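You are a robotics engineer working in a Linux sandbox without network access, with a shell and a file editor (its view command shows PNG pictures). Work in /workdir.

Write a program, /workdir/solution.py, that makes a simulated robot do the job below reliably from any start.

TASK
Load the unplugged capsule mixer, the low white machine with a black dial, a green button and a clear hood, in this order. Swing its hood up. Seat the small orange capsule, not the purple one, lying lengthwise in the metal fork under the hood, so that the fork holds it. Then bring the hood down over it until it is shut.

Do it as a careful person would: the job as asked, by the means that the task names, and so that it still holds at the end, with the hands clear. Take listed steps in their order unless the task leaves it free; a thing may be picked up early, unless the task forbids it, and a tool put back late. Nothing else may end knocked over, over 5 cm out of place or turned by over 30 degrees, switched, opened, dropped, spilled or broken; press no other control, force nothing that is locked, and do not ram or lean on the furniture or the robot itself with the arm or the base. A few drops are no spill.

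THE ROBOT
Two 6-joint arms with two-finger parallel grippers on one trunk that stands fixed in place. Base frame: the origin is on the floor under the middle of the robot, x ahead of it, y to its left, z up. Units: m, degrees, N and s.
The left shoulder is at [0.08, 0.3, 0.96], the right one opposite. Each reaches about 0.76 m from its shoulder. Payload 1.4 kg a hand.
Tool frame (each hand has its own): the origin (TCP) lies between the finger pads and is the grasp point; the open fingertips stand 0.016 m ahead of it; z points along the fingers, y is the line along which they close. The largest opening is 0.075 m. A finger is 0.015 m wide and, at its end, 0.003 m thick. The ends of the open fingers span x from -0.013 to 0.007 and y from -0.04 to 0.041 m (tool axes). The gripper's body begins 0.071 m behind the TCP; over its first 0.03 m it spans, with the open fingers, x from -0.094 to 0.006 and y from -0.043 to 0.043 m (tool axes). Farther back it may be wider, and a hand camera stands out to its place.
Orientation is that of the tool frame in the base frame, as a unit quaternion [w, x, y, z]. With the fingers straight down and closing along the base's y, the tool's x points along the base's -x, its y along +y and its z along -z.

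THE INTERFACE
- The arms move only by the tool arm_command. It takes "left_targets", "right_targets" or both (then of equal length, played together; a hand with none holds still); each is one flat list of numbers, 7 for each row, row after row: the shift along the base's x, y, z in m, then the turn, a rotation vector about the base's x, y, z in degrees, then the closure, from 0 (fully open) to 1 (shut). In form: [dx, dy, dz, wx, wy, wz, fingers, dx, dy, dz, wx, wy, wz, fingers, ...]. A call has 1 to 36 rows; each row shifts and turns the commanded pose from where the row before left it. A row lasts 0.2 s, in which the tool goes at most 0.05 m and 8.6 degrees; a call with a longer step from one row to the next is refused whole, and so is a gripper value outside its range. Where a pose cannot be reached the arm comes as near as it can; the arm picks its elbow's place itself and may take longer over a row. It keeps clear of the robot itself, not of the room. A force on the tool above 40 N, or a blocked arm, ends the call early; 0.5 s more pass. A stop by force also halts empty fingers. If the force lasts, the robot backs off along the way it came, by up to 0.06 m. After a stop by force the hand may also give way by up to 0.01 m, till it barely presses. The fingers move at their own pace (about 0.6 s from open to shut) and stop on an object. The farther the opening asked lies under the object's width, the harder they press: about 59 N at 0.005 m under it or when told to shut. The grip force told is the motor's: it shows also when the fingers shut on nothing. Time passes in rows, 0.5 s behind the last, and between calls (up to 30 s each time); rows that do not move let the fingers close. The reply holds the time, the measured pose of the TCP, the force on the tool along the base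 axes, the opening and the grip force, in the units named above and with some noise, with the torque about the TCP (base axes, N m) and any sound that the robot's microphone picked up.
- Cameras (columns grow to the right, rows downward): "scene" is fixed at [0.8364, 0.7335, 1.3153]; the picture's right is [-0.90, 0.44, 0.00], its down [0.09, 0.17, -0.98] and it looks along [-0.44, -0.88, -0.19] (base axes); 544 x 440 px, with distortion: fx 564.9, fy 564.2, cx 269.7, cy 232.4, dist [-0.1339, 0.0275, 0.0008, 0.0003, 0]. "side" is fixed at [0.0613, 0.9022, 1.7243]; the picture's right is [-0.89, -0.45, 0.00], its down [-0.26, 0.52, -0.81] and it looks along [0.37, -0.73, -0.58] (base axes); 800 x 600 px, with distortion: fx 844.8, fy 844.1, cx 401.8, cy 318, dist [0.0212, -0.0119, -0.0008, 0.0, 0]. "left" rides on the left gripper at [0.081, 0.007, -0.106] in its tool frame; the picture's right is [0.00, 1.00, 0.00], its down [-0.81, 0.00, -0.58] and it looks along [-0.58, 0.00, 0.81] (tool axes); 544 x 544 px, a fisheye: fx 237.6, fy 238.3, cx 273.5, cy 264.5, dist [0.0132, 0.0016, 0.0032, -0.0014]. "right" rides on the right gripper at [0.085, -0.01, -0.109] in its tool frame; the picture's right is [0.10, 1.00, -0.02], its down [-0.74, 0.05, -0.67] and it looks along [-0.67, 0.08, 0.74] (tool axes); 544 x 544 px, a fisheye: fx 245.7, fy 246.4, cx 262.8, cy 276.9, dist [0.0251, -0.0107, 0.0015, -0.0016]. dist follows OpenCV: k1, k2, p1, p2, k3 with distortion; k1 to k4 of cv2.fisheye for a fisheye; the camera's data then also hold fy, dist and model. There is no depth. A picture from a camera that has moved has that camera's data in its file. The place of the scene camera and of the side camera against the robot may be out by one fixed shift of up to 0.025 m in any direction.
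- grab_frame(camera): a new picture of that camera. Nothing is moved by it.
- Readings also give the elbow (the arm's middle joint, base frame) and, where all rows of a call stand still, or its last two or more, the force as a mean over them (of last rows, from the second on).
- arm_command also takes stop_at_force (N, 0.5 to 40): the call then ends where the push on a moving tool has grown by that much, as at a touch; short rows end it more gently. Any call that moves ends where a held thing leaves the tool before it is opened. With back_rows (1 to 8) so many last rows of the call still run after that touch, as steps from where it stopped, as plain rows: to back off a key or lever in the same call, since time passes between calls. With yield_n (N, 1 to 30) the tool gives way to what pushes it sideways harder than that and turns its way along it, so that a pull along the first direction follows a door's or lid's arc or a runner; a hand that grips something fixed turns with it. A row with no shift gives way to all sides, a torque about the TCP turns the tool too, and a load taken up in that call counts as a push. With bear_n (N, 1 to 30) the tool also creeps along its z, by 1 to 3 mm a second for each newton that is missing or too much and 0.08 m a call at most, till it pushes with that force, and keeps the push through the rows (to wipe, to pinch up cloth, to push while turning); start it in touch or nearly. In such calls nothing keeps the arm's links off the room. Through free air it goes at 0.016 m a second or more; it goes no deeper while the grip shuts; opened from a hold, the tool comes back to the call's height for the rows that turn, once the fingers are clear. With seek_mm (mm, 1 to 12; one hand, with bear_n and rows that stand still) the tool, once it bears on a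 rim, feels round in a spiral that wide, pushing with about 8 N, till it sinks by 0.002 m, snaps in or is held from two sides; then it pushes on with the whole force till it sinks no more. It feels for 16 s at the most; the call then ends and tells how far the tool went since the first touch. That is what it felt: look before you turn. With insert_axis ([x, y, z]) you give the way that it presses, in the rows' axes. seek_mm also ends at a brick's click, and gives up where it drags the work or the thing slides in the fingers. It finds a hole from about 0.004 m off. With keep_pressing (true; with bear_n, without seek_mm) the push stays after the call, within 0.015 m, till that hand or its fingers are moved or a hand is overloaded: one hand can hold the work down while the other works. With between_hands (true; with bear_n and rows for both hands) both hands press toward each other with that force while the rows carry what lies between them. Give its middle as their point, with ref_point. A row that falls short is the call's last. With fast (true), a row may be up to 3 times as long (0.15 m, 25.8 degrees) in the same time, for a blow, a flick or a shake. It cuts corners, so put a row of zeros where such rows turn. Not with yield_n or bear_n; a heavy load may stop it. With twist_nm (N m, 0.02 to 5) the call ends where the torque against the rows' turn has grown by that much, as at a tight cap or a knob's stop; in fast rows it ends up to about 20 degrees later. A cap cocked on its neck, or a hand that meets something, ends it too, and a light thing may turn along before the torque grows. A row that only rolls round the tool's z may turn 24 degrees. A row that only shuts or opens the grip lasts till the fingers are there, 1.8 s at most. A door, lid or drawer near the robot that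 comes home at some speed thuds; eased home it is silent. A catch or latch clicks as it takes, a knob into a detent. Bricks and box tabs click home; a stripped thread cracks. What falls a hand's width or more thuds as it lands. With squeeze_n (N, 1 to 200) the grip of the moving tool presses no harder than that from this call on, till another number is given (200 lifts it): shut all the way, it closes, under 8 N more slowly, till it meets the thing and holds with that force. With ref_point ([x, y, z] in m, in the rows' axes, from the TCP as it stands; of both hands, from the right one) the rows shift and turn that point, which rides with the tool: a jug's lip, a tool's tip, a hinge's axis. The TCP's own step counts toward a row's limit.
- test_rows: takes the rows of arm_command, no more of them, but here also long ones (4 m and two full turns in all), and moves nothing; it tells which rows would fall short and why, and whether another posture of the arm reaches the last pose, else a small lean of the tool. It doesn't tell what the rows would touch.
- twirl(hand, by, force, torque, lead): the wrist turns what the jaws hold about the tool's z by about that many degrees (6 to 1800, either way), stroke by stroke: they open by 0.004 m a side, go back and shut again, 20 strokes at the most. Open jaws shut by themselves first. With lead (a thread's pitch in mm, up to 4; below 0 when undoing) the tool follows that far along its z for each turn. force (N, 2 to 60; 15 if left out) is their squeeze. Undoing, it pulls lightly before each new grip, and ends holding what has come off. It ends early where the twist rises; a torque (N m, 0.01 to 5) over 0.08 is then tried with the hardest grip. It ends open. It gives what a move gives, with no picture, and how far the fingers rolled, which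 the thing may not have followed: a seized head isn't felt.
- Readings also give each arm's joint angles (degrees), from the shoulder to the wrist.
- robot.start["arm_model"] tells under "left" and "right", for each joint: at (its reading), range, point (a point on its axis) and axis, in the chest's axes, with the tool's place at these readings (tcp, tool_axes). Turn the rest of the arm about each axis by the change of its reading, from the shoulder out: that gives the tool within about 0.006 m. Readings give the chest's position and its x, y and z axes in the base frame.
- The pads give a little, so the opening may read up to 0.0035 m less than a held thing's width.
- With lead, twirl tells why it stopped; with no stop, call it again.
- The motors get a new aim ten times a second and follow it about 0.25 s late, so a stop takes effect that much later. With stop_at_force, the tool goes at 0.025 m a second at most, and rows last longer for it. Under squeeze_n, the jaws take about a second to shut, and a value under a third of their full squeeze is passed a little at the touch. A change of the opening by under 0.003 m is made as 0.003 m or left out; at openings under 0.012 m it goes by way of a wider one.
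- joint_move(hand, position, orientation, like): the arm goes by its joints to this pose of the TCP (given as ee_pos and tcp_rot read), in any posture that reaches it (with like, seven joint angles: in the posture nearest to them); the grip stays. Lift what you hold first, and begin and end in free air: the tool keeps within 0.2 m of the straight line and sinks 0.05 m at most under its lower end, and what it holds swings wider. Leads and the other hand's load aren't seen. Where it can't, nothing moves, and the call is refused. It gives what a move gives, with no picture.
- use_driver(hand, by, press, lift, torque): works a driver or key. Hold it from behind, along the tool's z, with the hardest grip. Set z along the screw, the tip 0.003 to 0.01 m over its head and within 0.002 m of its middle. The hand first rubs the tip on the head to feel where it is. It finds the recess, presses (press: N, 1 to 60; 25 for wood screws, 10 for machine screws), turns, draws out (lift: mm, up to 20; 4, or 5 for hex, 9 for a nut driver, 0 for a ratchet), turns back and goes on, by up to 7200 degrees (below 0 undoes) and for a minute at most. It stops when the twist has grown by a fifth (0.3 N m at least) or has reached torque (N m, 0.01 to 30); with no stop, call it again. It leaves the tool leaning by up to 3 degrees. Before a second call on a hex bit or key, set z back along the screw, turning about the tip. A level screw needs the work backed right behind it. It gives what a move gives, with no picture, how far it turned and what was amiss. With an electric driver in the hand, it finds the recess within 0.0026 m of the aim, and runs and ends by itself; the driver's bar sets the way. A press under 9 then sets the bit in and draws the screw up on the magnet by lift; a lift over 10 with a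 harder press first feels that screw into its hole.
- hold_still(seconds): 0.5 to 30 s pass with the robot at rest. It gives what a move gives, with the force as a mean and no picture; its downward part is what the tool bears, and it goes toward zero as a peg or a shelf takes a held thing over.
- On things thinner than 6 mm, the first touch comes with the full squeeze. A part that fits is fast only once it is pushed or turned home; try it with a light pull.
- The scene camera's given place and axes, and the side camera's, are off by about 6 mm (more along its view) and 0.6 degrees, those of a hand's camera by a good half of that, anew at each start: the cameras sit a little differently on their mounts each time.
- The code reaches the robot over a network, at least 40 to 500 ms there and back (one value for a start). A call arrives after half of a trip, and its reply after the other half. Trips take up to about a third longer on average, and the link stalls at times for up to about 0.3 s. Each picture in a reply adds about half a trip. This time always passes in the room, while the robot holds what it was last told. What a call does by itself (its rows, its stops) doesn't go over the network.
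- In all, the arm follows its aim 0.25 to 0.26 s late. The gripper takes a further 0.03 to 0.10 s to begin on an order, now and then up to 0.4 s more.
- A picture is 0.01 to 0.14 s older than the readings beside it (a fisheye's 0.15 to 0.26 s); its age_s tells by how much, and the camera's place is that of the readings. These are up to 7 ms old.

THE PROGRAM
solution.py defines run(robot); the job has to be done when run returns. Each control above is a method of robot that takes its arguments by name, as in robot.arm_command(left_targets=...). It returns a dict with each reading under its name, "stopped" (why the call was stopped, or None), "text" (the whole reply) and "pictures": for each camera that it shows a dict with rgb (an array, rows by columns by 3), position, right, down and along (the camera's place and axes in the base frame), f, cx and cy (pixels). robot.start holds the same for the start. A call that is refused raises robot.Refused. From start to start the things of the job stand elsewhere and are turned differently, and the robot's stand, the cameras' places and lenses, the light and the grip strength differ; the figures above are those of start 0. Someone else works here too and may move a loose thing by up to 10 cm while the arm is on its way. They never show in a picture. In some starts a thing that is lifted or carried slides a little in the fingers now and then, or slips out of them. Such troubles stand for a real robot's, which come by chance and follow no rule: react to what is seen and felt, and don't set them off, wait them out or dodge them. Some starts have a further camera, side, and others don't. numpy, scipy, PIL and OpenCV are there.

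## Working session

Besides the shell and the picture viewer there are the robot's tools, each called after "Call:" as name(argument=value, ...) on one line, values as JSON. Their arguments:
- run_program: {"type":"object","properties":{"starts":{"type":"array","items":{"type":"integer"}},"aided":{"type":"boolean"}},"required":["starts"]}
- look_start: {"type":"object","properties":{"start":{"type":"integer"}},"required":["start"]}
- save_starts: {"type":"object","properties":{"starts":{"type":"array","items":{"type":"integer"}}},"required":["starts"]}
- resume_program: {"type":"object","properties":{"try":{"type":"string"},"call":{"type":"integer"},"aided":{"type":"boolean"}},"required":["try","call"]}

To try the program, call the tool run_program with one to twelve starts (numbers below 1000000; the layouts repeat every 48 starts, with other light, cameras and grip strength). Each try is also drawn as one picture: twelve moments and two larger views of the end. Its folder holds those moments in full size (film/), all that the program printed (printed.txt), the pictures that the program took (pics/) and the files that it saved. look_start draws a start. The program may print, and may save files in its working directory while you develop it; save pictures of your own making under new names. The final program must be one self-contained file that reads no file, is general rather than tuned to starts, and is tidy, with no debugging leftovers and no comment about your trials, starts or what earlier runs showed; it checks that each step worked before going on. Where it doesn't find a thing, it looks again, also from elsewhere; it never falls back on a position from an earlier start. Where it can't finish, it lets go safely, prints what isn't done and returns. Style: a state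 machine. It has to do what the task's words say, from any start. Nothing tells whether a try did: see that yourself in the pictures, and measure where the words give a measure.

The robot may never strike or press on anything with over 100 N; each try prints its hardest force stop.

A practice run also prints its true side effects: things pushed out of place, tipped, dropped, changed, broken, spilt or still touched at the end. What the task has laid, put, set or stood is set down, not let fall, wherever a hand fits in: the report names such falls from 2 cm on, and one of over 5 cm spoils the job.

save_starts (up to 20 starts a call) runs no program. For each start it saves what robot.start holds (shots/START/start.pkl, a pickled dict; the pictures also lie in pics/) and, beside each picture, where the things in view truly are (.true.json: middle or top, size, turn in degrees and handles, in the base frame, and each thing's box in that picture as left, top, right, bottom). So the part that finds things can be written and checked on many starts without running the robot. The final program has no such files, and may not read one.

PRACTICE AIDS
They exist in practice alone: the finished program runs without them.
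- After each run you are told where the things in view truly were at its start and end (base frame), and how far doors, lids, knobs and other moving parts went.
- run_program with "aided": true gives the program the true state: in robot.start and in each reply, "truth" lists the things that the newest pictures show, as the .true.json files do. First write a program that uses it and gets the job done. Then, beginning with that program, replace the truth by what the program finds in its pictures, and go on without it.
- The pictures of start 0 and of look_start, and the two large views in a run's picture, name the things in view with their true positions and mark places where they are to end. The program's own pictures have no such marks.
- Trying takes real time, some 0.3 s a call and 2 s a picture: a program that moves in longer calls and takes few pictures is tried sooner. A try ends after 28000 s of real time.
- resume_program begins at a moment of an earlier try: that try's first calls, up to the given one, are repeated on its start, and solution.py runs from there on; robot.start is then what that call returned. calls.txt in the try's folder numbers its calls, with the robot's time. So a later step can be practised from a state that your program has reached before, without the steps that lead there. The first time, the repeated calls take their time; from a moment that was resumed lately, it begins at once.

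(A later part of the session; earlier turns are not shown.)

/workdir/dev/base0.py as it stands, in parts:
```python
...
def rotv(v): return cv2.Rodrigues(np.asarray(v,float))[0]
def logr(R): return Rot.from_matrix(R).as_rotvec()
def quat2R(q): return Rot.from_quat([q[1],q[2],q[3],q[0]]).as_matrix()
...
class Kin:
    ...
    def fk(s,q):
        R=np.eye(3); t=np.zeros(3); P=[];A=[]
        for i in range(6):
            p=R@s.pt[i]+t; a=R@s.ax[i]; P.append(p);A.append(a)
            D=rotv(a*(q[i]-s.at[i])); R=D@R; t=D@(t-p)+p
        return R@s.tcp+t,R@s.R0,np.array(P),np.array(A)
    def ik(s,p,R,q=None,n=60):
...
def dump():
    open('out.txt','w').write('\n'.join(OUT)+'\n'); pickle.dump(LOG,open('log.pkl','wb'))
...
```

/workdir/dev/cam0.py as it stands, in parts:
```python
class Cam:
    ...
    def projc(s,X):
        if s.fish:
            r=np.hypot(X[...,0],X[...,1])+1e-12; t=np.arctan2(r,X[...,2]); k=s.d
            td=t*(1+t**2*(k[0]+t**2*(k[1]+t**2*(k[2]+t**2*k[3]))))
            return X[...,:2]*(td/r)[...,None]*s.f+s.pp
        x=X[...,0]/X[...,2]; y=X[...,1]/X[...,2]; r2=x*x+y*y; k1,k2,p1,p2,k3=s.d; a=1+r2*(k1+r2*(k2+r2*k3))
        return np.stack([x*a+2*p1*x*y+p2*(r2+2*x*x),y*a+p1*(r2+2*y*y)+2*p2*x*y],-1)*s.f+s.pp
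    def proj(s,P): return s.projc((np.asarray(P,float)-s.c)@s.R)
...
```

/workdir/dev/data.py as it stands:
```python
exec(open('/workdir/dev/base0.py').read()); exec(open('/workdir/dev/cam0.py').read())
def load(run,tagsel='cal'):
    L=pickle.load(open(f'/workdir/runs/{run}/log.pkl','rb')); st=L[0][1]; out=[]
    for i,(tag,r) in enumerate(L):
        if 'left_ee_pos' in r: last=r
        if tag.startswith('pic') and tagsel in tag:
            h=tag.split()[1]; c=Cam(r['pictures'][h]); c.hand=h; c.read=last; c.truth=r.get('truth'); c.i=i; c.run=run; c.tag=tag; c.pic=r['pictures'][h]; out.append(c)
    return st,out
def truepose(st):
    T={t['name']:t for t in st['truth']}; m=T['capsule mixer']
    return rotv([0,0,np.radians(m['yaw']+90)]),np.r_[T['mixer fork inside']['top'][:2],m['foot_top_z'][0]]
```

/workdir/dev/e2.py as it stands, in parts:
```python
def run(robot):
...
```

View /workdir/pics/m.png

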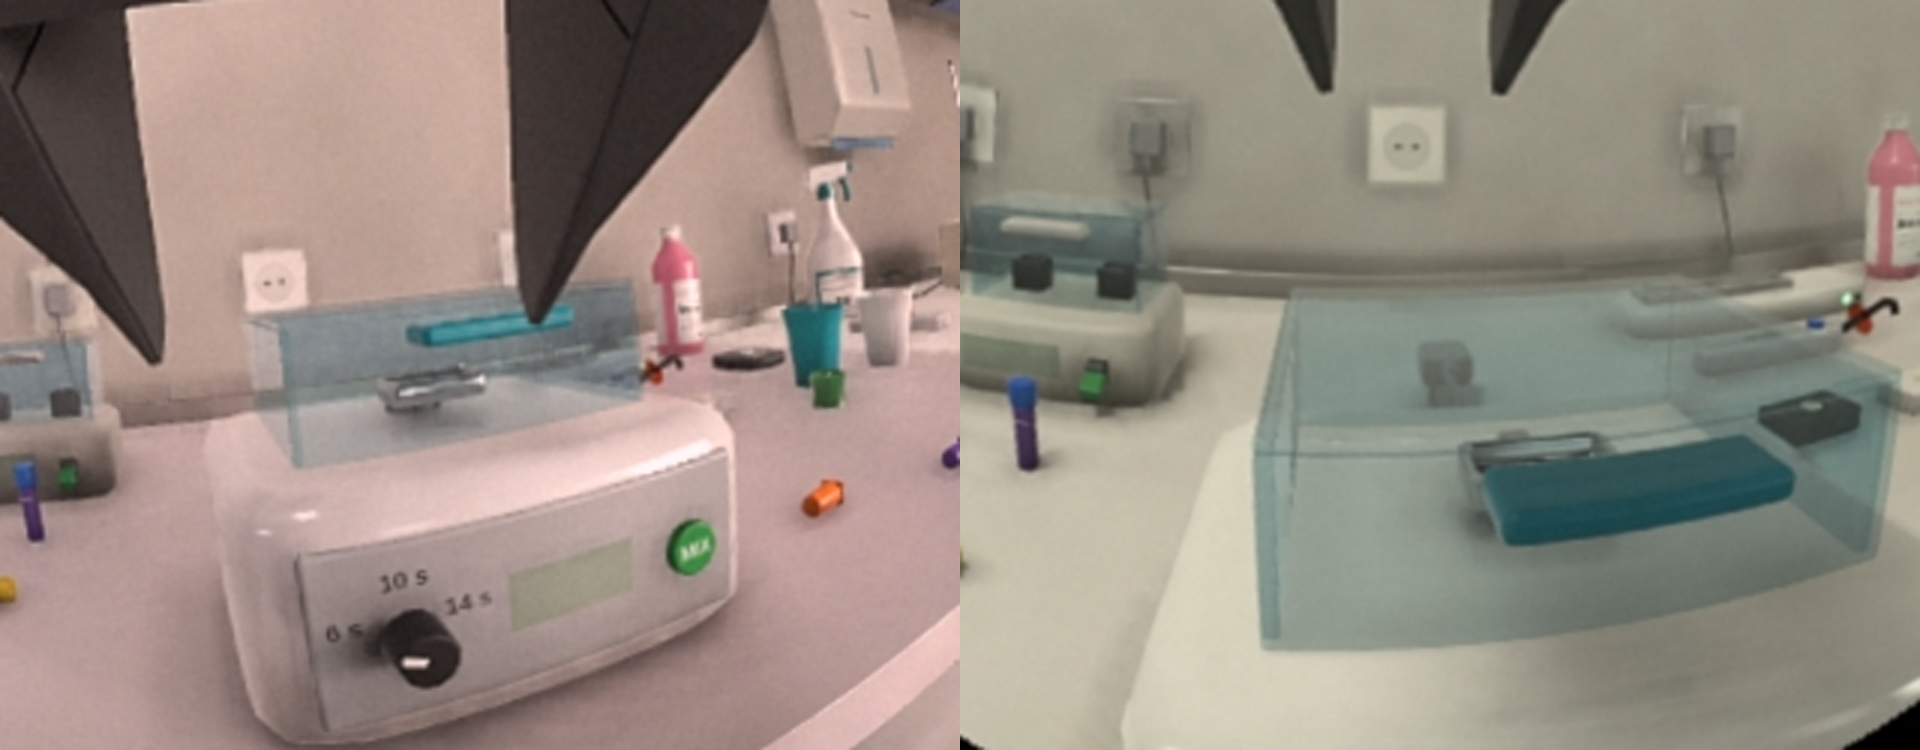

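```bash
cd /workdir; cat > dev/fit0.py <<'E'
exec(open('/workdir/dev/data.py').read())
from scipy.optimize import least_squares
from scipy import ndimage
import itertools
def prep(c):
    f=c.rgb.astype(np.float32); l=f.mean(2); v=l>np.percentile(l,60)
    g=f/np.median(f[v],axis=0); c.g=cv2.GaussianBlur(g,(0,0),0.6)
    L=c.g.mean(2); dark=((L<0.42)&(np.ptp(c.g,axis=2)<0.12)).astype(np.uint8)
    n,lab,stt,_=cv2.connectedComponentsWithStats(cv2.morphologyEx(dark,cv2.MORPH_OPEN,np.ones((2,2))))
    big=np.isin(lab,[i for i in range(1,n) if stt[i,4]>5000])
    c.hid=cv2.dilate(big.astype(np.uint8),np.ones((5,5))).astype(np.float32)
def samp(im,uv,border=0):
    uv=np.asarray(uv,np.float32); sh=uv.shape[:-1]; m=uv.reshape(-1,sh[-1] if len(sh)>1 else 1,2)
    return cv2.remap(im,m,None,cv2.INTER_LINEAR,borderValue=border).reshape(sh+im.shape[2:])
def box(x0,x1,y0,y1,z0,z1,r=0):
    if not r: return np.array(list(itertools.product((x0,x1),(y0,y1),(z0,z1))),float)
    D=np.array([d for d in itertools.product((0,1),repeat=3) if any(d)],float); D/=np.linalg.norm(D,axis=1)[:,None]
    return (box(x0+r,x1-r,y0+r,y1-r,z0+r,z1-r)[:,None]+r*box(-1,1,-1,1,-1,1)[:,None]*D).reshape(-1,3)
def ring(c,r,axis,n=24):
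    a=np.arange(n)*2*np.pi/n; return np.array(c,float)+r*np.roll(np.c_[0*a,np.cos(a),np.sin(a)],axis,1)
def outline(c,X,step=3.0):
    """X camera coords -> i,j,t, uv, normal"""
    m=X.mean(0); m/=np.linalg.norm(m); a=np.cross([0,1,0],m); a/=np.linalg.norm(a); b=np.cross(m,a)
    d=X@m
    if d.min()<5e-3: return None
    h=cv2.convexHull((np.c_[X@a,X@b]/d[:,None]*1000).astype(np.float32),returnPoints=False).ravel()
    i,j=h,np.roll(h,-1); u=c.projc(X); ln=np.linalg.norm(u[j]-u[i],axis=1)+1e-9; cs=np.r_[0,np.cumsum(ln)]
    s=np.arange(step/2,cs[-1],step); k=np.searchsorted(cs,s)-1; t=((s-cs[k])/ln[k])[:,None]; i,j=i[k],j[k]
    P=X[i]*(1-t)+X[j]*t; uv=c.projc(P); T=c.projc(P+1e-3*(X[j]-X[i]))-uv; N=np.c_[T[:,1],-T[:,0]]; N/=np.linalg.norm(N,axis=1)[:,None]+1e-15
    return i,j,t,uv,N
def edges(c,uv,N,w,reach,thr):
    o=np.arange(-reach-1.5,reach+1.6,0.5); U=uv[:,None]+o[None,:,None]*N[:,None]
    p=samp(c.g,U)@np.array(w,np.float32); g=p[:,:-4]-p[:,4:]; o=o[2:-2]
    g=g*(samp(c.hid,U[:,2:-2],1)<0.1)
    pk=(g[:,1:-1]>=g[:,:-2])&(g[:,1:-1]>g[:,2:])&(g[:,:-2]!=0)&(g[:,2:]!=0)
    sc=g[:,1:-1]*pk*np.exp(-0.5*(o[1:-1]/reach)**2); k=sc.argmax(1)+1; r=np.arange(len(k))
    a,b,d=g[r,k-1],g[r,k],g[r,k+1]; off=o[k]+0.25*(a-d)/np.minimum(a-2*b+d,-1e-9)
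    ok=(sc.max(1)>thr)&(samp(c.hid,uv,1)<0.1)
    return ok,uv+off[:,None]*N,b
P0=dict(tx0=-81,tx1=-64,ty=25,tz0=137,tz1=143,tr=2,hx0=-65,hx1=72,hy=65,hz0=100,hz1=150,bx=-107,br=9.5,by=-60,bz=46,dx=-122,dr=9,dr0=9.5,dy=52,dz=46,px=-101.5,py=84,pz0=14,pz1=76,sy0=-34,sy1=19,sz0=36,sz1=56)
def parts(p):
    p=type('o',(),{k:v/1000 for k,v in p.items()})
    return dict(tab=(box(p.tx0,p.tx1,-p.ty,p.ty,p.tz0,p.tz1,p.tr),(-1.2,.4,.4),0.06,2.5),
      hood=(box(p.hx0,p.hx1,-p.hy,p.hy,p.hz0,p.hz1),(-1,.5,.5),0.012,6),
      button=(np.r_[ring([p.bx,p.by,p.bz],p.br,0),ring([p.px,p.by,p.bz],p.br,0)],(-.8,.8,-.5),0.05,2),
      dial=(np.r_[ring([p.dx,p.dy,p.dz],p.dr,0),ring([p.px,p.dy,p.dz],p.dr0,0)],(-.33,-.33,-.33),0.06,2.5),
      panel=(box(p.px,p.px+.001,-p.py,p.py,p.pz0,p.pz1),(-.33,-.33,-.33),0.03,6),
      screen=(box(p.px,p.px+.0001,p.sy0,p.sy1,p.sz0,p.sz1),(-.2,1,-.8),0.012,5))
def measure(c,PT,R,t,reach,names=None):
    out=[]
    for n,(X,w,thr,step) in PT.items():
        if names and n not in names: continue
        o=outline(c,X@R.T+t,step)
        if o is None or not len(o[0]): continue
        i,j,s,uv,N=o; ok,m,b=edges(c,uv,N,w,reach,thr)
        if ok.any(): out.append((n,i[ok],j[ok],s[ok],m[ok],N[ok]))
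    return out
def stack(PT,ms): return np.vstack([PT[n][0][i]*(1-s)+PT[n][0][j]*s for n,i,j,s,m,N in ms]),np.vstack([x[4] for x in ms]),np.vstack([x[5] for x in ms])
def posed(c,x):
    """x: error of the tool (rotation about the TCP, shift; base axes) -> mixer to camera"""
    D=rotv(x[:3]); p=np.array(c.read[c.hand+'_ee_pos']); Rc=D@c.R; cc=p+x[3:]+D@(c.c-p)
    return Rc.T@c.M,Rc.T@(c.o-cc)
def rob(r,s): return r*np.sqrt(np.log1p((r/s)**2+1e-12)/((r/s)**2+1e-12))
def coarse(c):
    g=c.g; teal=cv2.GaussianBlur((((g[...,1]+g[...,2])/2>1.9*g[...,0]+.05)&(g[...,2]>.8*g[...,1])).astype('f'),(0,0),3)
    green=cv2.GaussianBlur((g[...,1]>1.3*np.maximum(g[...,0],g[...,2])+.03).astype('f'),(0,0),4); dark=cv2.GaussianBlur((g.max(2)<.35).astype('f')*(1-c.hid),(0,0),4)
    K=np.array([[-73,-18,140],[-73,18,140],[-105,-60,46],[-112,52,46]])/1000; best=(-1,)
    for a in np.arange(-9,9,1.):
        for b in np.arange(-9,9,1.):
            x=np.r_[c.R@np.radians([a,b,0]),0,0,0]; R,t=posed(c,x); u=c.projc(K@R.T+t)
            s=np.sqrt(samp(teal,u[:2])).mean()+np.sqrt(samp(green,u[2:3])[0])+.5*np.sqrt(samp(dark,u[3:])[0])
            if s>best[0]: best=(s,x)
    return best[1]
def refine(c,PT,x,sched):
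    for reach,names in sched:
        ms=measure(c,PT,*posed(c,x),reach,names)
        if not ms: return x,[],9
        P,m,N=stack(PT,ms)
        def f(x):
            R,t=posed(c,x); return np.r_[rob(((c.projc(P@R.T+t)-m)*N).sum(1),reach/5)/(reach/3),x[:3]/0.06,x[3:]/0.01]
        x=least_squares(f,x,x_scale=0.01,max_nfev=12).x
    R,t=posed(c,x); return x,ms,np.median(np.abs(((c.projc(P@R.T+t)-m)*N).sum(1)))
def draw(c,PT,R,t,z=3,size=None,pad=15):
    im=cv2.resize(c.rgb,None,fx=z,fy=z,interpolation=cv2.INTER_CUBIC); A=[]
    for n,p in PT.items():
        o=outline(c,p[0]@R.T+t,2)
        if o is None: continue
        A.append(o[3])
        for u in o[3]: cv2.circle(im,tuple((((u+.5)*z-.5)*16).astype(int)),12,(255,0,0),-1,cv2.LINE_AA,4)
    A=np.vstack(A); lo=np.clip(A.min(0)-pad,0,530)*z; hi=np.clip(A.max(0)+pad,10,543)*z
    im=im[int(lo[1]):int(hi[1]),int(lo[0]):int(hi[0])][::-1,::-1]
    if size:
        s=min(size[0]/im.shape[1],size[1]/im.shape[0]); im=cv2.resize(im,(int(im.shape[1]*s),int(im.shape[0]*s)),interpolation=cv2.INTER_AREA); o=np.zeros((size[1],size[0],3),np.uint8); o[:im.shape[0],:im.shape[1]]=im; im=o
    return im
def sheet(ims,n,f='/workdir/pics/m.png'):
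    ims=list(ims)+[0*ims[0]]*(-len(ims)%n); cv2.imwrite(f,np.vstack([np.hstack(ims[i:i+n]) for i in range(0,len(ims),n)])[...,::-1])
S=('tab','button','dial')
E
cat > dev/f1.py <<'E'
exec(open('/workdir/dev/fit0.py').read())
A=[]; PT=parts(P0)
for s in range(4):
    st,C=load(f'005_start{s}')
    for c in C:
        prep(c); c.M,c.o=truepose(st); c.x,ms,c.e=refine(c,PT,coarse(c),[(10,S),(6,S),(6,S),(8,None),(5,None),(4,None)]); c.n=sum(len(m[1]) for m in ms); A.append(c)
pickle.dump([c.x for c in A],open('/workdir/dev/x.pkl','wb'))
print(np.array([c.e for c in A]).round(1))
sheet([draw(c,PT,*posed(c,c.x),size=(600,450)) for c in [A[i] for i in(23,27,31,35,66,78)]],3)
E
time python3 dev/f1.py
```

```text
[0.7 0.6 0.7 1.5 0.9 0.7 0.7 0.6 0.8 0.6 0.5 0.7 0.7 0.8 0.6 0.9 0.7 0.8 0.7 0.7 0.8 0.7 0.7 0.6 0.7 0.9 0.8 0.5 0.7 0.7 0.7 0.8 0.5 0.8 0.6 0.7 0.7 0.6 0.8 0.5 0.6 0.7 0.6 0.7 0.8 0.7 0.9 0.7 0.6
 0.7 0.7 0.7 0.2 0.6 0.8 0.8 0.7 0.9 0.8 0.9 0.8 0.8 0.9 0.9 0.8 0.9 0.8 0.7 0.6 1.  0.9 0.8 0.8 0.7 0.7 1.3 0.6 0.9 0.9 0.8 0.9 0.9 0.8 0.9]
real	0m10.184s
user	0m9.929s
sys	0m0.462s
```

View /workdir/pics/m.png

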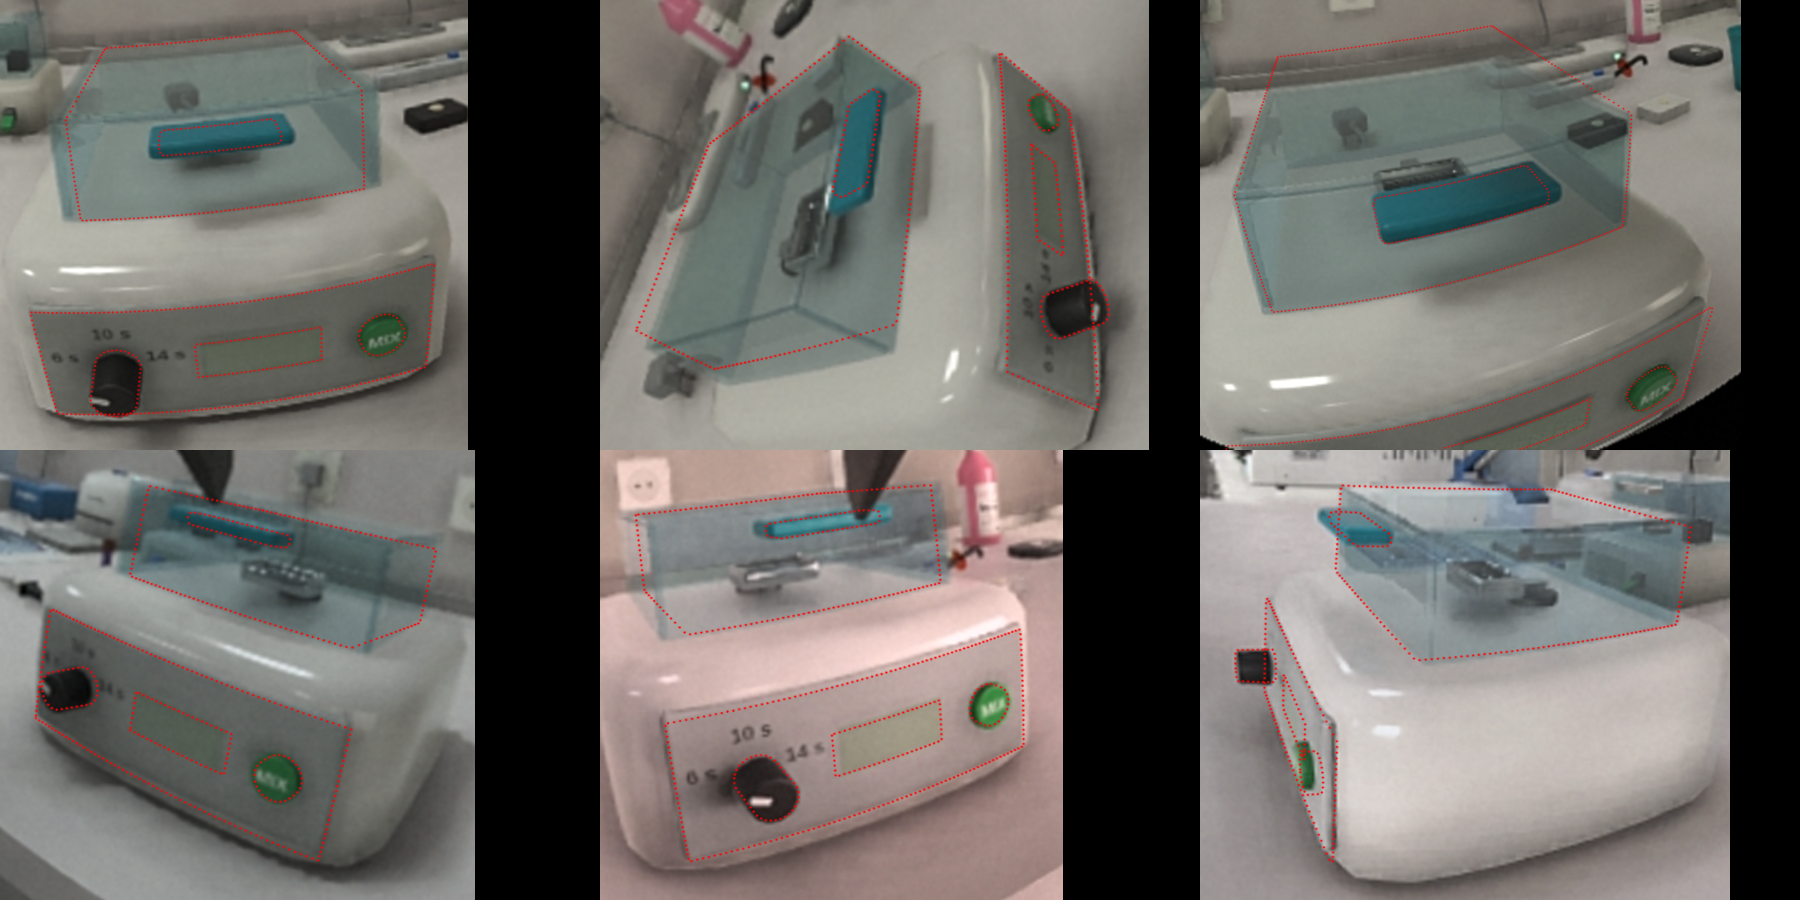

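```bash
cd /workdir; cat >> dev/fit0.py <<'E'
def bundle(A,p,free,partsf,reach,prior=None):
    PT=partsf(p); PD=[partsf({**p,k:p[k]+.05}) for k in free]; H=np.eye(len(free))*1; g=np.zeros(len(free))
    for c in A:
        c.x,ms,c.e=refine(c,PT,c.x,[(reach,None)]); c.n=sum(len(m[1]) for m in ms)
        if not ms: continue
        P,m,N=stack(PT,ms)
        def res(P,x):
            R,t=posed(c,x); return ((c.projc(P@R.T+t)-m)*N).sum(1)
        r=res(P,c.x); w=1/(1+(r/(reach/5))**2)
        Jp=np.array([(res(stack(D,ms)[0],c.x)-r)/.05 for D in PD]).T; Jx=np.array([(res(P,c.x+1e-5*e)-r)/1e-5 for e in np.eye(6)]).T
        c.H=Jx.T*w@Jx
        B=Jp.T*w@Jx@np.linalg.inv(c.H+np.diag([300]*3+[1e4]*3)); H+=Jp.T*w@Jp-B@(Jx.T*w@Jp); g+=Jp.T*w@r
    d=-np.linalg.solve(H,g)
    return {**p,**{k:p[k]+v for k,v in zip(free,d)}}
E
cat > dev/f2.py <<'E'
exec(open('/workdir/dev/fit0.py').read())
A=[]; p=dict(P0,ty=30,hy=72,tx0=-82,tz0=136.5,tz1=143.5,br=10,dr=10,dr0=10,pz1=78,px=-102); PT=parts(p)
for s in range(4):
    st,C=load(f'005_start{s}')
    for c in C:
        prep(c); c.M,c.o=truepose(st); c.x0=coarse(c); A.append(c)
free=[k for k in p if k not in('by','bz','dy','dz','px')]
for rep in range(2):
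  for c in A: c.x,ms,c.e=refine(c,parts(p),c.x0,[(10,S),(6,S),(6,S),(8,None),(5,None),(4,None)])
  for reach in(4,4,3,3,2,2):
    p=bundle(A,p,free,parts,reach)
  print({k:round(float(v),1) for k,v in p.items()},np.median([c.e for c in A]))
pickle.dump((p,[(c.x,c.H,c.e,c.n) for c in A]),open('/workdir/dev/x.pkl','wb'))
for c in A[:42]:
    R=quat2R(c.read[c.hand+'_tcp_rot']); sd=np.sqrt(np.diag(np.linalg.inv(c.H+np.eye(6))))
    print(c.run[-1],c.hand[0],np.degrees(R.T@c.x[:3]).round(1),(1000*c.x[3:]).round(1),'%.2f'%c.e,c.n,'sd %.1f'%(1000*sd[3:].max()))
E
time python3 dev/f2.py
```

```text
{'tx0': -81.1, 'tx1': -59.1, 'ty': 29.1, 'tz0': 136.5, 'tz1': 143.2, 'tr': 1.6, 'hx0': -59.1, 'hx1': 68.2, 'hy': 74.2, 'hz0': 96.7, 'hz1': 148.8, 'bx': -106.1, 'br': 10.8, 'by': -60.0, 'bz': 46.0, 'dx': -120.3, 'dr': 9.7, 'dr0': 9.6, 'dy': 52.0, 'dz': 46.0, 'px': -102.0, 'py': 83.8, 'pz0': 16.5, 'pz1': 78.6, 'sy0': -33.1, 'sy1': 16.9, 'sz0': 36.5, 'sz1': 58.4} 0.24435808616335883
{'tx0': -80.8, 'tx1': -58.8, 'ty': 29.1, 'tz0': 136.5, 'tz1': 143.1, 'tr': 1.6, 'hx0': -58.8, 'hx1': 68.3, 'hy': 74.2, 'hz0': 96.6, 'hz1': 148.6, 'bx': -105.9, 'br': 10.8, 'by': -60.0, 'bz': 46.0, 'dx': -120.2, 'dr': 9.7, 'dr0': 9.6, 'dy': 52.0, 'dz': 46.0, 'px': -102.0, 'py': 83.5, 'pz0': 16.5, 'pz1': 78.5, 'sy0': -33.1, 'sy1': 16.9, 'sz0': 36.6, 'sz1': 58.5} 0.24142269405230882
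0 l [0.9 5.  0.2] [  3.9   4.4 -10.4] 0.25 152 sd 1.6
0 l [-0.5  4.9  2.2] [  6.    9.7 -15.7] 0.19 226 sd 1.2
0 l [-1.   4.4  3.6] [  9.3   8.5 -18.3] 0.24 297 sd 0.7
0 l [-0.1  4.8  2.3] [  6.8   7.1 -19.8] 0.23 243 sd 0.7
0 l [ 3.4  3.2 -2.7] [  6.5  -4.  -10.9] 0.33 154 sd 1.5
0 l [-3.8  3.   4.3] [ 10.6  11.1 -14.3] 0.22 229 sd 1.1
0 l [5.3 1.5 1.4] [  9.5   3.2 -23. ] 0.32 213 sd 0.9
0 l [-4.2  3.3  0. ] [  8.7   3.7 -22.3] 0.20 251 sd 1.0
0 l [0.1 4.8 0.7] [  5.    6.5 -16.8] 0.24 192 sd 0.8
0 l [0.8 5.  0.7] [  7.4   6.  -20.5] 0.29 262 sd 0.8
0 l [0.  5.2 2.1] [  7.9   6.3 -20.3] 0.28 304 sd 0.3
0 r [ 1.4 -2.4 -1.2] [4.  1.2 5.4] 0.21 69 sd 4.2
0 r [ 1.4 -2.1 -1.4] [2.2 3.9 7.4] 0.21 132 sd 2.1
0 r [ 0.8 -2.4 -0.9] [-0.6  4.7  8.4] 0.19 196 sd 1.0
0 r [ 0.2 -2.6 -0.2] [-1.9  4.2  7.7] 0.29 237 sd 0.8
0 r [ 1.8 -1.  -2.2] [-1.3  6.9  5.5] 0.30 121 sd 1.4
0 r [-1.  -2.4 -1.4] [-1.7  0.6  6.5] 0.18 177 sd 1.6
0 r [ 2.2 -0.8 -0.9] [-5.1  6.3 10.8] 0.23 156 sd 1.5
0 r [ 1.5 -2.5 -0.8] [-0.7  7.7  7.4] 0.30 104 sd 1.9
0 r [ 1.9 -2.  -1.7] [0.4 4.3 5.4] 0.28 78 sd 2.3
0 r [ 0.7 -2.8 -0.3] [0.7 1.4 5.5] 0.18 157 sd 1.2
1 l [ 0.6 -0.7 -2.4] [2.  1.8 5. ] 0.21 182 sd 1.5
1 l [ 0.7 -0.2 -2. ] [-1.   1.8  2.9] 0.19 243 sd 1.2
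1 l [ 0.8  0.  -2. ] [0.  1.4 5.1] 0.18 305 sd 0.8
1 l [ 0.3 -0.4 -1.8] [-2.3 -1.   4.2] 0.24 263 sd 0.9
1 l [-0.2 -0.8 -1.9] [-0.2  1.7  6. ] 0.24 173 sd 1.2
1 l [ 0.4 -0.  -1.8] [-0.1 -2.   1.7] 0.19 225 sd 1.4
1 l [ 0.2 -1.1 -2. ] [-3.6 -1.1  2.5] 0.19 226 sd 1.0
1 l [ 1.  -0.2 -1.3] [-4.5  3.6  2.5] 0.21 249 sd 1.3
1 l [ 0.4 -1.1 -2.2] [-1.5  1.8  4.6] 0.21 214 sd 0.9
1 l [ 0.4 -0.5 -1.9] [-1.4  1.4  5.2] 0.25 232 sd 0.9
1 l [ 0.5 -0.3 -2. ] [-0.7  2.   4.1] 0.22 304 sd 0.4
1 r [ 0.6 -0.5 -3.6] [ 3.  -3.7 -0.8] 0.18 54 sd 8.8
1 r [ 0.7 -0.3 -3.7] [ 2.4 -3.1 -0.7] 0.24 111 sd 2.8
1 r [ 0.  -0.4 -4.1] [ 2.5 -1.7 -0.1] 0.18 180 sd 1.2
1 r [ 0.3 -0.6 -4.1] [ 2.  -1.7 -0.1] 0.27 222 sd 0.9
1 r [-0.1  0.8 -3.2] [ 3.5  6.7 -1. ] 0.29 120 sd 1.6
1 r [ 0.4 -0.6 -3.8] [ 4.5 -1.  -2.7] 0.21 171 sd 2.0
1 r [-0.2 -0.  -3.4] [1.6 0.9 1.4] 0.27 146 sd 1.7
1 r [ 2.  -0.5 -3. ] [-3.5  9.   0.1] 0.33 75 sd 3.4
1 r [ 0.4 -0.1 -3.9] [ 3.4  3.8 -1.1] 0.24 74 sd 3.0
1 r [ 0.3 -0.7 -3.9] [ 3.3 -1.5 -1.9] 0.19 148 sd 1.6
real	0m21.227s
user	0m21.048s
sys	0m0.408s
```

```bash
cd /workdir; cat > dev/f3.py <<'E'
exec(open('/workdir/dev/fit0.py').read())
p,X=pickle.load(open('/workdir/dev/x.pkl','rb')); k=0
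for s in range(4):
    st,C=load(f'005_start{s}')
    for c in C: c.x,c.H,c.e,c.n=X[k]; k+=1; c.M,c.o=truepose(st)
    for h in('left','right'):
        K=Kin(st,h); V=[c for c in C if c.hand==h and c.n>100 and c.e<0.33]
        for c in V:
            c.q=np.radians(np.array(c.read[h+'_joint angles'])[[0,1,3,4,5,6]]); c.p=np.array(c.read[h+'_ee_pos']); c.Q=quat2R(c.read[h+'_tcp_rot']); c.fk=K.fk(c.q)
            c.L=np.linalg.cholesky(c.H+np.eye(6)).T
        print(s,h,len(V),'fk err',np.abs([c.fk[0]-c.p for c in V]).max()*1000)
        def pred(c,z):
            lev=(c.fk[0]-c.fk[2]); tq=np.einsum('ij,ij->i',np.cross(lev,[0,0,-1]),c.fk[3])
            x,R,_,_=K.fk(c.q+z[:6]+z[16:22]*(c.q-K.at)+z[22:28]*tq); D=R@c.fk[1].T; dx=x-c.fk[0]
            E=rotv(c.Q@z[6:9]); dx=dx+D@(c.Q@z[9:12]+(np.eye(3)-E)@(c.c-c.p)); D=D@E
            W=rotv([0,0,z[12]]); dx=W@(c.p+dx-c.o)+c.o+z[13:16]-c.p
            return np.r_[logr(W@D),dx]
        for name,sc,sg in(('offs',1e-6,1e-6),('scale',.03,1e-6),('sag',1e-6,.1)):
            sig=np.r_[[.05]*6,[.007]*3,[.003]*3,.006,[.002]*3,[sc]*6,[sg]*6]
            r=least_squares(lambda z:np.concatenate([c.L@(pred(c,z*sig)-c.x) for c in V]+[z]),np.zeros(28),loss='soft_l1',f_scale=3); z=r.x*sig
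            E=np.array([pred(c,z)-c.x for c in V])
            print('  ',name,'cost %.0f'%r.cost,np.degrees(E[:,:3].std(0)).round(2),(1000*E[:,3:].std(0)).round(1),'dq',np.degrees(z[:6]).round(1),*(('cam',np.degrees(z[6:9]).round(1),(z[9:12]*1e3).round(1),'w',(z[13:16]*1e3).round(1)) if name=='offs' else [(z[16:22]+z[22:]).round(3)]))
E
time python3 dev/f3.py
```

```text
0 left 10 fk err 0.6581588023590879
   offs cost 217 [0.26 0.23 0.43] [1.  1.3 0.8] dq [-0.   0.3  0.1  5.6 -0.3 -0.4] cam [ 0.3 -0.9  0.1] [-0.9  1.9  0.8] w [22.3 -0.6 -2.5]
   scale cost 175 [0.32 0.35 0.36] [1.4 1.1 0.7] dq [-0.4  1.3 -1.6  5.9 -0.7 -0.3] [ 0.008 -0.01   0.001 -0.007  0.019  0.005]
   sag cost 161 [0.33 0.35 0.36] [1.3 1.2 0.7] dq [-0.3  3.6 -3.7  5.5 -0.6 -0.4] [ 0.    -0.06   0.076  0.017 -0.141 -0.188]
0 right 8 fk err 0.6443569284795281
   offs cost 57 [0.14 0.13 0.18] [1.2 1.8 0.6] dq [ 0.4  0.5 -1.  -1.4  0.4 -0.5] cam [ 0.3 -0.6 -0.1] [-1.7  0.  -0. ] w [-6.3 -2.9 -1.9]
   scale cost 44 [0.08 0.14 0.2 ] [1.  1.4 0.6] dq [ 0.3  0.  -0.1 -2.5  0.4 -0.7] [ 0.001 -0.005 -0.01  -0.011  0.002 -0.   ]
   sag cost 42 [0.16 0.2  0.2 ] [1.2 1.4 1. ] dq [ 0.6 -1.9 -0.9 -1.4  0.7 -0.4] [ 0.     0.049  0.066 -0.104  0.034  0.01 ]
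1 left 11 fk err 0.8308477437144468
   offs cost 301 [0.22 0.24 0.24] [0.8 1.2 0.9] dq [-0.4  0.2  0.7 -1.2 -0.9  1.7] cam [ 0.2 -0.2 -0.1] [-3.5  2.4 -5. ] w [-1.7  0.6  1.2]
   scale cost 264 [0.21 0.27 0.25] [0.9 1.1 0.9] dq [-0.6 -0.8  1.  -0.6 -0.9  1.8] [ 0.012  0.005 -0.005 -0.013 -0.008 -0.   ]
   sag cost 243 [0.31 0.34 0.21] [1.1 1.1 0.8] dq [-0.4  1.3 -2.5 -0.8 -0.8  1.9] [ 0.    -0.021  0.084  0.026  0.077 -0.031]
1 right 7 fk err 0.5821263216916339
   offs cost 36 [0.22 0.18 0.3 ] [1.1 2.1 0.7] dq [ 0.6  0.6 -0.7  0.6  1.1 -3.1] cam [-0.1 -0.8 -0.1] [ 1.  -0.2  1.8] w [ 0.  -1.3  1.1]
   scale cost 29 [0.19 0.18 0.2 ] [0.9 2.  0.7] dq [ 0.6  0.3 -0.6  0.2  1.1 -3.1] [-0.001 -0.004 -0.007 -0.011 -0.003 -0.006]
   sag cost 33 [0.18 0.17 0.26] [0.9 1.9 0.7] dq [ 0.7 -0.3 -1.   0.6  1.2 -3. ] [ 0.     0.021  0.041 -0.053  0.016  0.067]
2 left 10 fk err 0.5598423002783903
   offs cost 176 [0.16 0.4  0.25] [1.1 1.  1. ] dq [ 0.8  0.1  0.2 -2.9  1.3  1.2] cam [-0.1 -0.8  0.2] [ 3.1 -2.1 -2.9] w [-9.3  2.1  3.3]
   scale cost 143 [0.19 0.41 0.32] [0.9 1.5 1.1] dq [ 0.7 -1.4  2.1 -3.   1.4  1.2] [ 0.018  0.02  -0.003 -0.008  0.002  0.007]
   sag cost 155 [0.2  0.44 0.31] [1.  1.  1.2] dq [ 0.8  0.3  1.1 -3.8  1.4  1.1] [ 0.     0.006 -0.034  0.078 -0.01  -0.249]
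2 right 6 fk err 0.5463728375179056
   offs cost 41 [0.17 0.19 0.2 ] [0.7 1.8 0.6] dq [-0.1  0.2  0.6  1.5  0.5 -4.4] cam [ 0.2 -0.   0. ] [ 3.4 -2.6  3. ] w [7.6 3.9 2.5]
   scale cost 22 [0.07 0.2  0.26] [0.9 1.5 0.6] dq [ 0.5  0.8 -0.3  0.8  0.8 -4.5] [-0.012 -0.012 -0.012 -0.017 -0.003 -0.   ]
   sag cost 29 [0.06 0.17 0.21] [0.7 1.6 0.4] dq [ 0.1 -0.4  0.1  0.9  0.9 -4.5] [-0.     0.027  0.025  0.021 -0.022  0.004]
3 left 9 fk err 0.7437901217750564
   offs cost 138 [0.29 0.42 0.32] [1.1 1.2 1. ] dq [-0.1  0.8  0.5  0.7  0.2  1.8] cam [ 0.  -0.4 -0.1] [ 2.  -1.8  1.2] w [2.  0.1 5.2]
   scale cost 122 [0.24 0.38 0.29] [1.4 0.8 1.2] dq [-0.2 -0.4  3.1 -1.3  0.2  1.9] [ 0.004 -0.007 -0.015 -0.008  0.    -0.002]
   sag cost 132 [0.34 0.43 0.34] [1.5 1.4 1.1] dq [0.  0.5 0.4 0.3 0.4 1.8] [ 0.     0.023  0.017 -0.032 -0.051 -0.118]
3 right 6 fk err 0.4266023324712709
   offs cost 59 [0.23 0.27 0.23] [0.6 2.2 1. ] dq [-0.   0.6 -0.6  1.4  0.2 -2.5] cam [0.3 0.  0. ] [ 3.  -2.5  0.2] w [2.3 0.4 1.2]
   scale cost 24 [0.15 0.16 0.17] [0.7 1.8 1. ] dq [-0.2 -1.1  1.2 -0.2  0.8 -2.6] [ 0.01  -0.01  -0.025 -0.03   0.001 -0.001]
   sag cost 45 [0.24 0.17 0.2 ] [0.6 1.5 0.9] dq [ 0.2 -1.4 -0.8  1.5  0.6 -2.4] [0.    0.047 0.034 0.023 0.094 0.039]
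real	0m18.442s
user	0m18.137s
sys	0m0.202s
```

```bash
cd /workdir; cat > dev/f4.py <<'E'
exec(open('/workdir/dev/data.py').read())
import re
for s in (1,2):
    L=pickle.load(open(f'/workdir/runs/005_start{s}/log.pkl','rb')); st=L[0][1]; h='left'; K=Kin(st,h); qp=K.at
    for l in open(f'/workdir/runs/005_start{s}/out.txt'):
        w=l.split()
        if w[2]!=h: continue
        r=L[int(w[0])][1]; v=[np.array(x.split(),float) for x in re.findall(r'\[([^\]]*)\]',l)[:3]]
        p=np.array(r[h+'_ee_pos']); R=quat2R(r[h+'_tcp_rot']); q=np.radians(np.array(r[h+'_joint angles'])[[0,1,3,4,5,6]])
        qm,_=K.ik(p,R,q); qc,_=K.ik(v[0],rotv(-np.radians(v[2]))@R,q)
        print(np.degrees(qm-qp).round(0),np.degrees(qc-qm).round(2)); qp=qm
    print()
E
python3 dev/f4.py
```

```text
[-0. -7. -7. 15.  0.  0.] [ 0.12 -0.6  -0.8   0.6  -0.01  0.02]
[ -6. -29.  13. -14.  -3.  -6.] [-0.08 -0.62  0.92 -0.76 -0.4   0.01]
[13.  8. -7. -1. -1. -1.] [ 0.6   0.26  0.02 -0.88  0.06 -0.03]
[ 16.   7.  -7. -13.  16.  19.] [ 0.34 -0.13  0.62 -1.16  0.72  0.48]
[  5.   1.   3. -16.  16.   5.] [ 0.36  0.49  0.72 -0.88  0.61  0.3 ]
[ -3.  -9.  24. -13. -16.  -9.] [-0.19 -0.65  0.39 -0.37 -0.43 -0.24]
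[-36.   2. -19.  34. -49. -47.] [-0.43  0.43 -0.76  0.75 -0.52 -0.49]
[ 54.  20. -26.   6.  74.  79.] [ 0.05  0.1   1.   -0.76  0.45 -0.01]
[-21. -31.  44. -36. -31. -96.] [-0.19 -0.59  0.52 -0.34 -0.14 -0.14]
[-16.  -0.   0.  -0. -14. 112.] [-0.1  -0.05 -0.05 -0.2  -0.11  0.38]
[ 10.   3.   5.   5.   8. -54.] [ 0.23  0.39  0.44  0.39  0.22 -0.18]
[  0.  16. -40.  10.   0.  -0.] [ 0.32  0.32 -0.03  0.17  0.36  0.  ]
[ 3. 14. -5. -5. 11.  7.] [ 0.42  0.26  0.08 -1.1   0.63  0.35]
[-25. -30.  28.  29. -14. -13.] [-0.02 -0.67  0.95  0.15 -0.25 -0.34]
[ 26.  19. -29.  10. -38. -43.] [ 0.37  0.19  0.15 -0.08 -0.34  0.07]
[ 4.  7. -4. -6.  2.  5.] [ 0.09  0.26  0.23 -0.99  0.18  0.28]

[ 0. -6. -8. 15. -0.  0.] [-0.11 -0.48 -0.71  0.39  0.01 -0.11]
[ -7. -30.  15. -16.  -3.  -5.] [-0.2  -0.06  0.15 -0.16 -0.24 -0.2 ]
[14.  7. -6. -1. -0. -1.] [ 0.1   0.88 -1.18  0.01 -0.12 -0.28]
[ 15.   6.  -7. -13.  16.  19.] [ 0.35  0.68 -1.01 -0.07  0.58  0.35]
[  6.   2.   1. -15.  16.   6.] [ 0.17  0.28  0.34 -0.7   0.03  0.09]
[ -3.  -9.  23. -13. -16.  -9.] [-0.33 -0.54  0.29 -0.34 -0.36 -0.42]
[-37.   2. -19.  34. -49. -48.] [-0.35  0.51 -0.63  0.51 -0.6  -0.6 ]
[ 55.  20. -23.   4.  74.  79.] [ 0.03  0.94 -1.09  0.7   0.38  0.01]
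[-21. -31.  42. -34. -31. -97.] [-0.49 -0.44  0.68 -0.95 -0.87 -0.46]
[-16.   0.   0.  -1. -14. 111.] [-0.14 -0.26  0.21 -0.26 -0.19  0.44]
[ 10.   3.   6.   5.   8. -54.] [ 0.12  0.41  0.35  0.32  0.16 -0.57]
[  0.  15. -38.   9.   1.  -0.] [ 0.09  0.93 -1.07  0.34  0.08 -0.36]
[ 3. 14. -5. -5. 11.  7.] [ 0.35  0.71 -0.59 -0.88  0.5   0.25]
[-26. -29.  26.  29. -15. -13.] [-0.22 -0.07  0.14  0.47 -0.35 -0.52]
[ 26.  19. -29.  10. -38. -42.] [ 0.1   0.67 -0.72  0.42 -0.5  -0.53]
[ 4.  7. -4. -6.  1.  4.] [ 0.07  0.81 -0.8  -0.35  0.28 -0.13]
```

```bash
cd /workdir; cat > dev/f5.py <<'E'
exec(open('/workdir/dev/fit0.py').read())
def tip(c,uv,d,reach=16):
    n=np.array([-d[1],d[0]]); a=np.arange(-reach-12,reach,.25); b=np.arange(-reach-8,reach+8,.25)
    p=samp(c.g.max(2),uv+a[:,None,None]*d+b[None,:,None]*n)
    lo=np.percentile(p[:40],4); thr=lo+0.12
    for it in range(2):
        k,lab,st,_=cv2.connectedComponentsWithStats((p<thr).astype(np.uint8))
        ids=[i for i in range(1,k) if st[i,1]==0]
        if not ids: return None
        m=lab==max(ids,key=lambda i:st[i,4]); w=m.sum(1)/4; e=np.flatnonzero(w>=1.5)
        if not len(e) or e[-1]<41 or e[-1]>len(a)-12: return None
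        e=e[-1]; v=np.nonzero(m[e-12:e-3])[1].mean()
        near=p[e-20:e+16,max(0,int(v)-28):int(v)+28]; thr=(np.percentile(near,60)+np.median(p[e-40:e-12][m[e-40:e-12]]))/2
    return uv+a[e]*d+(b[0]+v/4)*n,w[e-12],w[e-40]
V=[]
for s in range(50):
    st=pickle.load(open(f'/workdir/shots/{s}/start.pkl','rb'))
    for h in('left','right'):
        c=Cam(st['pictures'][h]); c.hand=h; c.read=st; c.run=str(s); V.append(c)
n0=len(V)
for s in range(4): V+=load(f'005_start{s}')[1]
D=[]
for k,c in enumerate(V):
    prep(c); h=c.hand; p=np.array(c.read[h+'_ee_pos']); R=quat2R(c.read[h+'_tcp_rot']); w=c.read[h+'_grip_width']; T=[]
    for sg in(-1,1):
        u=c.proj(p+np.array([[.005,sg*(w/2+.0015),.016],[.005,sg*(w/2+.004),0]])@R.T); d=u[0]-u[1]; T.append(tip(c,u[0],d/np.linalg.norm(d)))
    if any(t is None for t in T): print('none',k,c.run); continue
    r=np.array([c.ray(t[0])@R for t in T]); o=(c.c-p)@R; r/=np.hypot(r[:,0],r[:,2])[:,None]
    D.append((k,c.run+h,w,o,r,[t[1:] for t in T]))
W=np.array([d[5] for d in D]).reshape(-1,2); print(np.percentile(W,[1,5,50,95,99],axis=0))
ts=[]
for key in sorted({d[1] for d in D if d[0]>=n0}):
    E=[d for d in D if d[1]==key]; w=np.array([d[2] for d in E]); s=np.array([d[4][1,1]-d[4][0,1] for d in E]); a,b=np.polyfit(s,w,1); print(key,a,-b/2*1000,np.std(a*s+b-w)*1000,np.std([d[4][:,0].mean() for d in E])*150,np.std([d[4][:,1].mean() for d in E])*150); ts.append(-b/2)
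t=np.median(ts)
P=np.array([d[3]+d[4]*(d[2]+2*t)/(d[4][1,1]-d[4][0,1]) for d in D if d[0]<n0])*1000
print(t,np.median(P,0),P.mean(0),P.std(0),(P[:,1]-P[:,0]).std(0))
E
time python3 dev/f5.py
```

```text
none 30 15
none 37 18
none 62 31
none 64 32
none 65 32
none 107 005_start0
none 125 005_start1
none 174 005_start3
[[ 2.255  5.005]
 [ 5.5    8.5  ]
 [ 7.25  13.25 ]
 [ 8.75  16.75 ]
 [10.745 20.735]]
005_start0left 0.14231371621782465 1.2420872694877554 0.24837939772022868 0.24139413223665013 0.1594494924880897
005_start0right 0.1521740041902356 2.744738524107216 1.012511064459968 0.6363374435185499 0.6289428403034003
005_start1left 0.14888470893185565 1.2147302613660282 0.12615433180159455 0.09557649561127195 0.14897940307568244
005_start1right 0.13687286470506702 0.13324609555120598 1.9713960646519686 0.5177587727666462 1.0172798734630726
005_start2left 0.14574553537621512 1.3448210764169646 0.2024674418366841 0.23495444730508735 0.21159803406639768
005_start2right 0.14954014568686608 1.5703939818098345 0.42771747226692014 0.16205245369906132 0.2812397791561885
005_start3left 0.14288263848023955 0.668804738927997 2.99906209503046 0.46560764258884285 1.6542845169958398
005_start3right 0.14582210710203455 1.1697676958451804 0.08736649119390665 0.11403052921102765 0.19217478968735074
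0.0012284087654268919 [[  3.1985 -38.4737  17.9533]
 [  2.9834  38.9602  18.28  ]] [[  1.6719 -38.0373  20.4013]
 [  1.9226  39.3985  20.5695]] [[7.2117 2.688  8.9872]
 [6.7157 2.6861 9.2829]] [1.2332 0.0724 0.8036]
real	0m13.136s
user	0m12.091s
sys	0m1.409s
```

```bash
cd /workdir; python3 - <<'E'
exec(open('dev/fit0.py').read())
ims=[]
for run in['004_start0']+[f'005_start{s}' for s in range(4)]:
    for c in load(run,'right')[1]:
        prep(c); g=c.g; m=((g[...,0]>1.5*g[...,1])&(g[...,1]>1.25*g[...,2])&(g[...,0]>.3)).astype(np.uint8)
        n,lab,st,ce=cv2.connectedComponentsWithStats(m)
        if n>1:
            i=1+st[1:,4].argmax(); r=int(max(st[i,2:4])*.9)+2; ims.append((st[i,4],cv2.resize(cv2.getRectSubPix(c.rgb,(2*r,2*r),tuple(ce[i]))[::-1,::-1],(300,300),interpolation=cv2.INTER_CUBIC)))
ims.sort(key=lambda a:-a[0]); print([a[0] for a in ims]); sheet([a[1] for a in ims[:10]],5)
E
```

```text
[np.int32(496), np.int32(450), np.int32(429), np.int32(421), np.int32(412), np.int32(386), np.int32(374), np.int32(330), np.int32(328), np.int32(312), np.int32(306), np.int32(267), np.int32(227), np.int32(225), np.int32(217), np.int32(215), np.int32(198), np.int32(181), np.int32(180), np.int32(177), np.int32(171), np.int32(163), np.int32(163), np.int32(155), np.int32(154), np.int32(152), np.int32(140), np.int32(126), np.int32(124), np.int32(121), np.int32(117), np.int32(103), np.int32(91), np.int32(70), np.int32(27), np.int32(20), np.int32(17)]
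```

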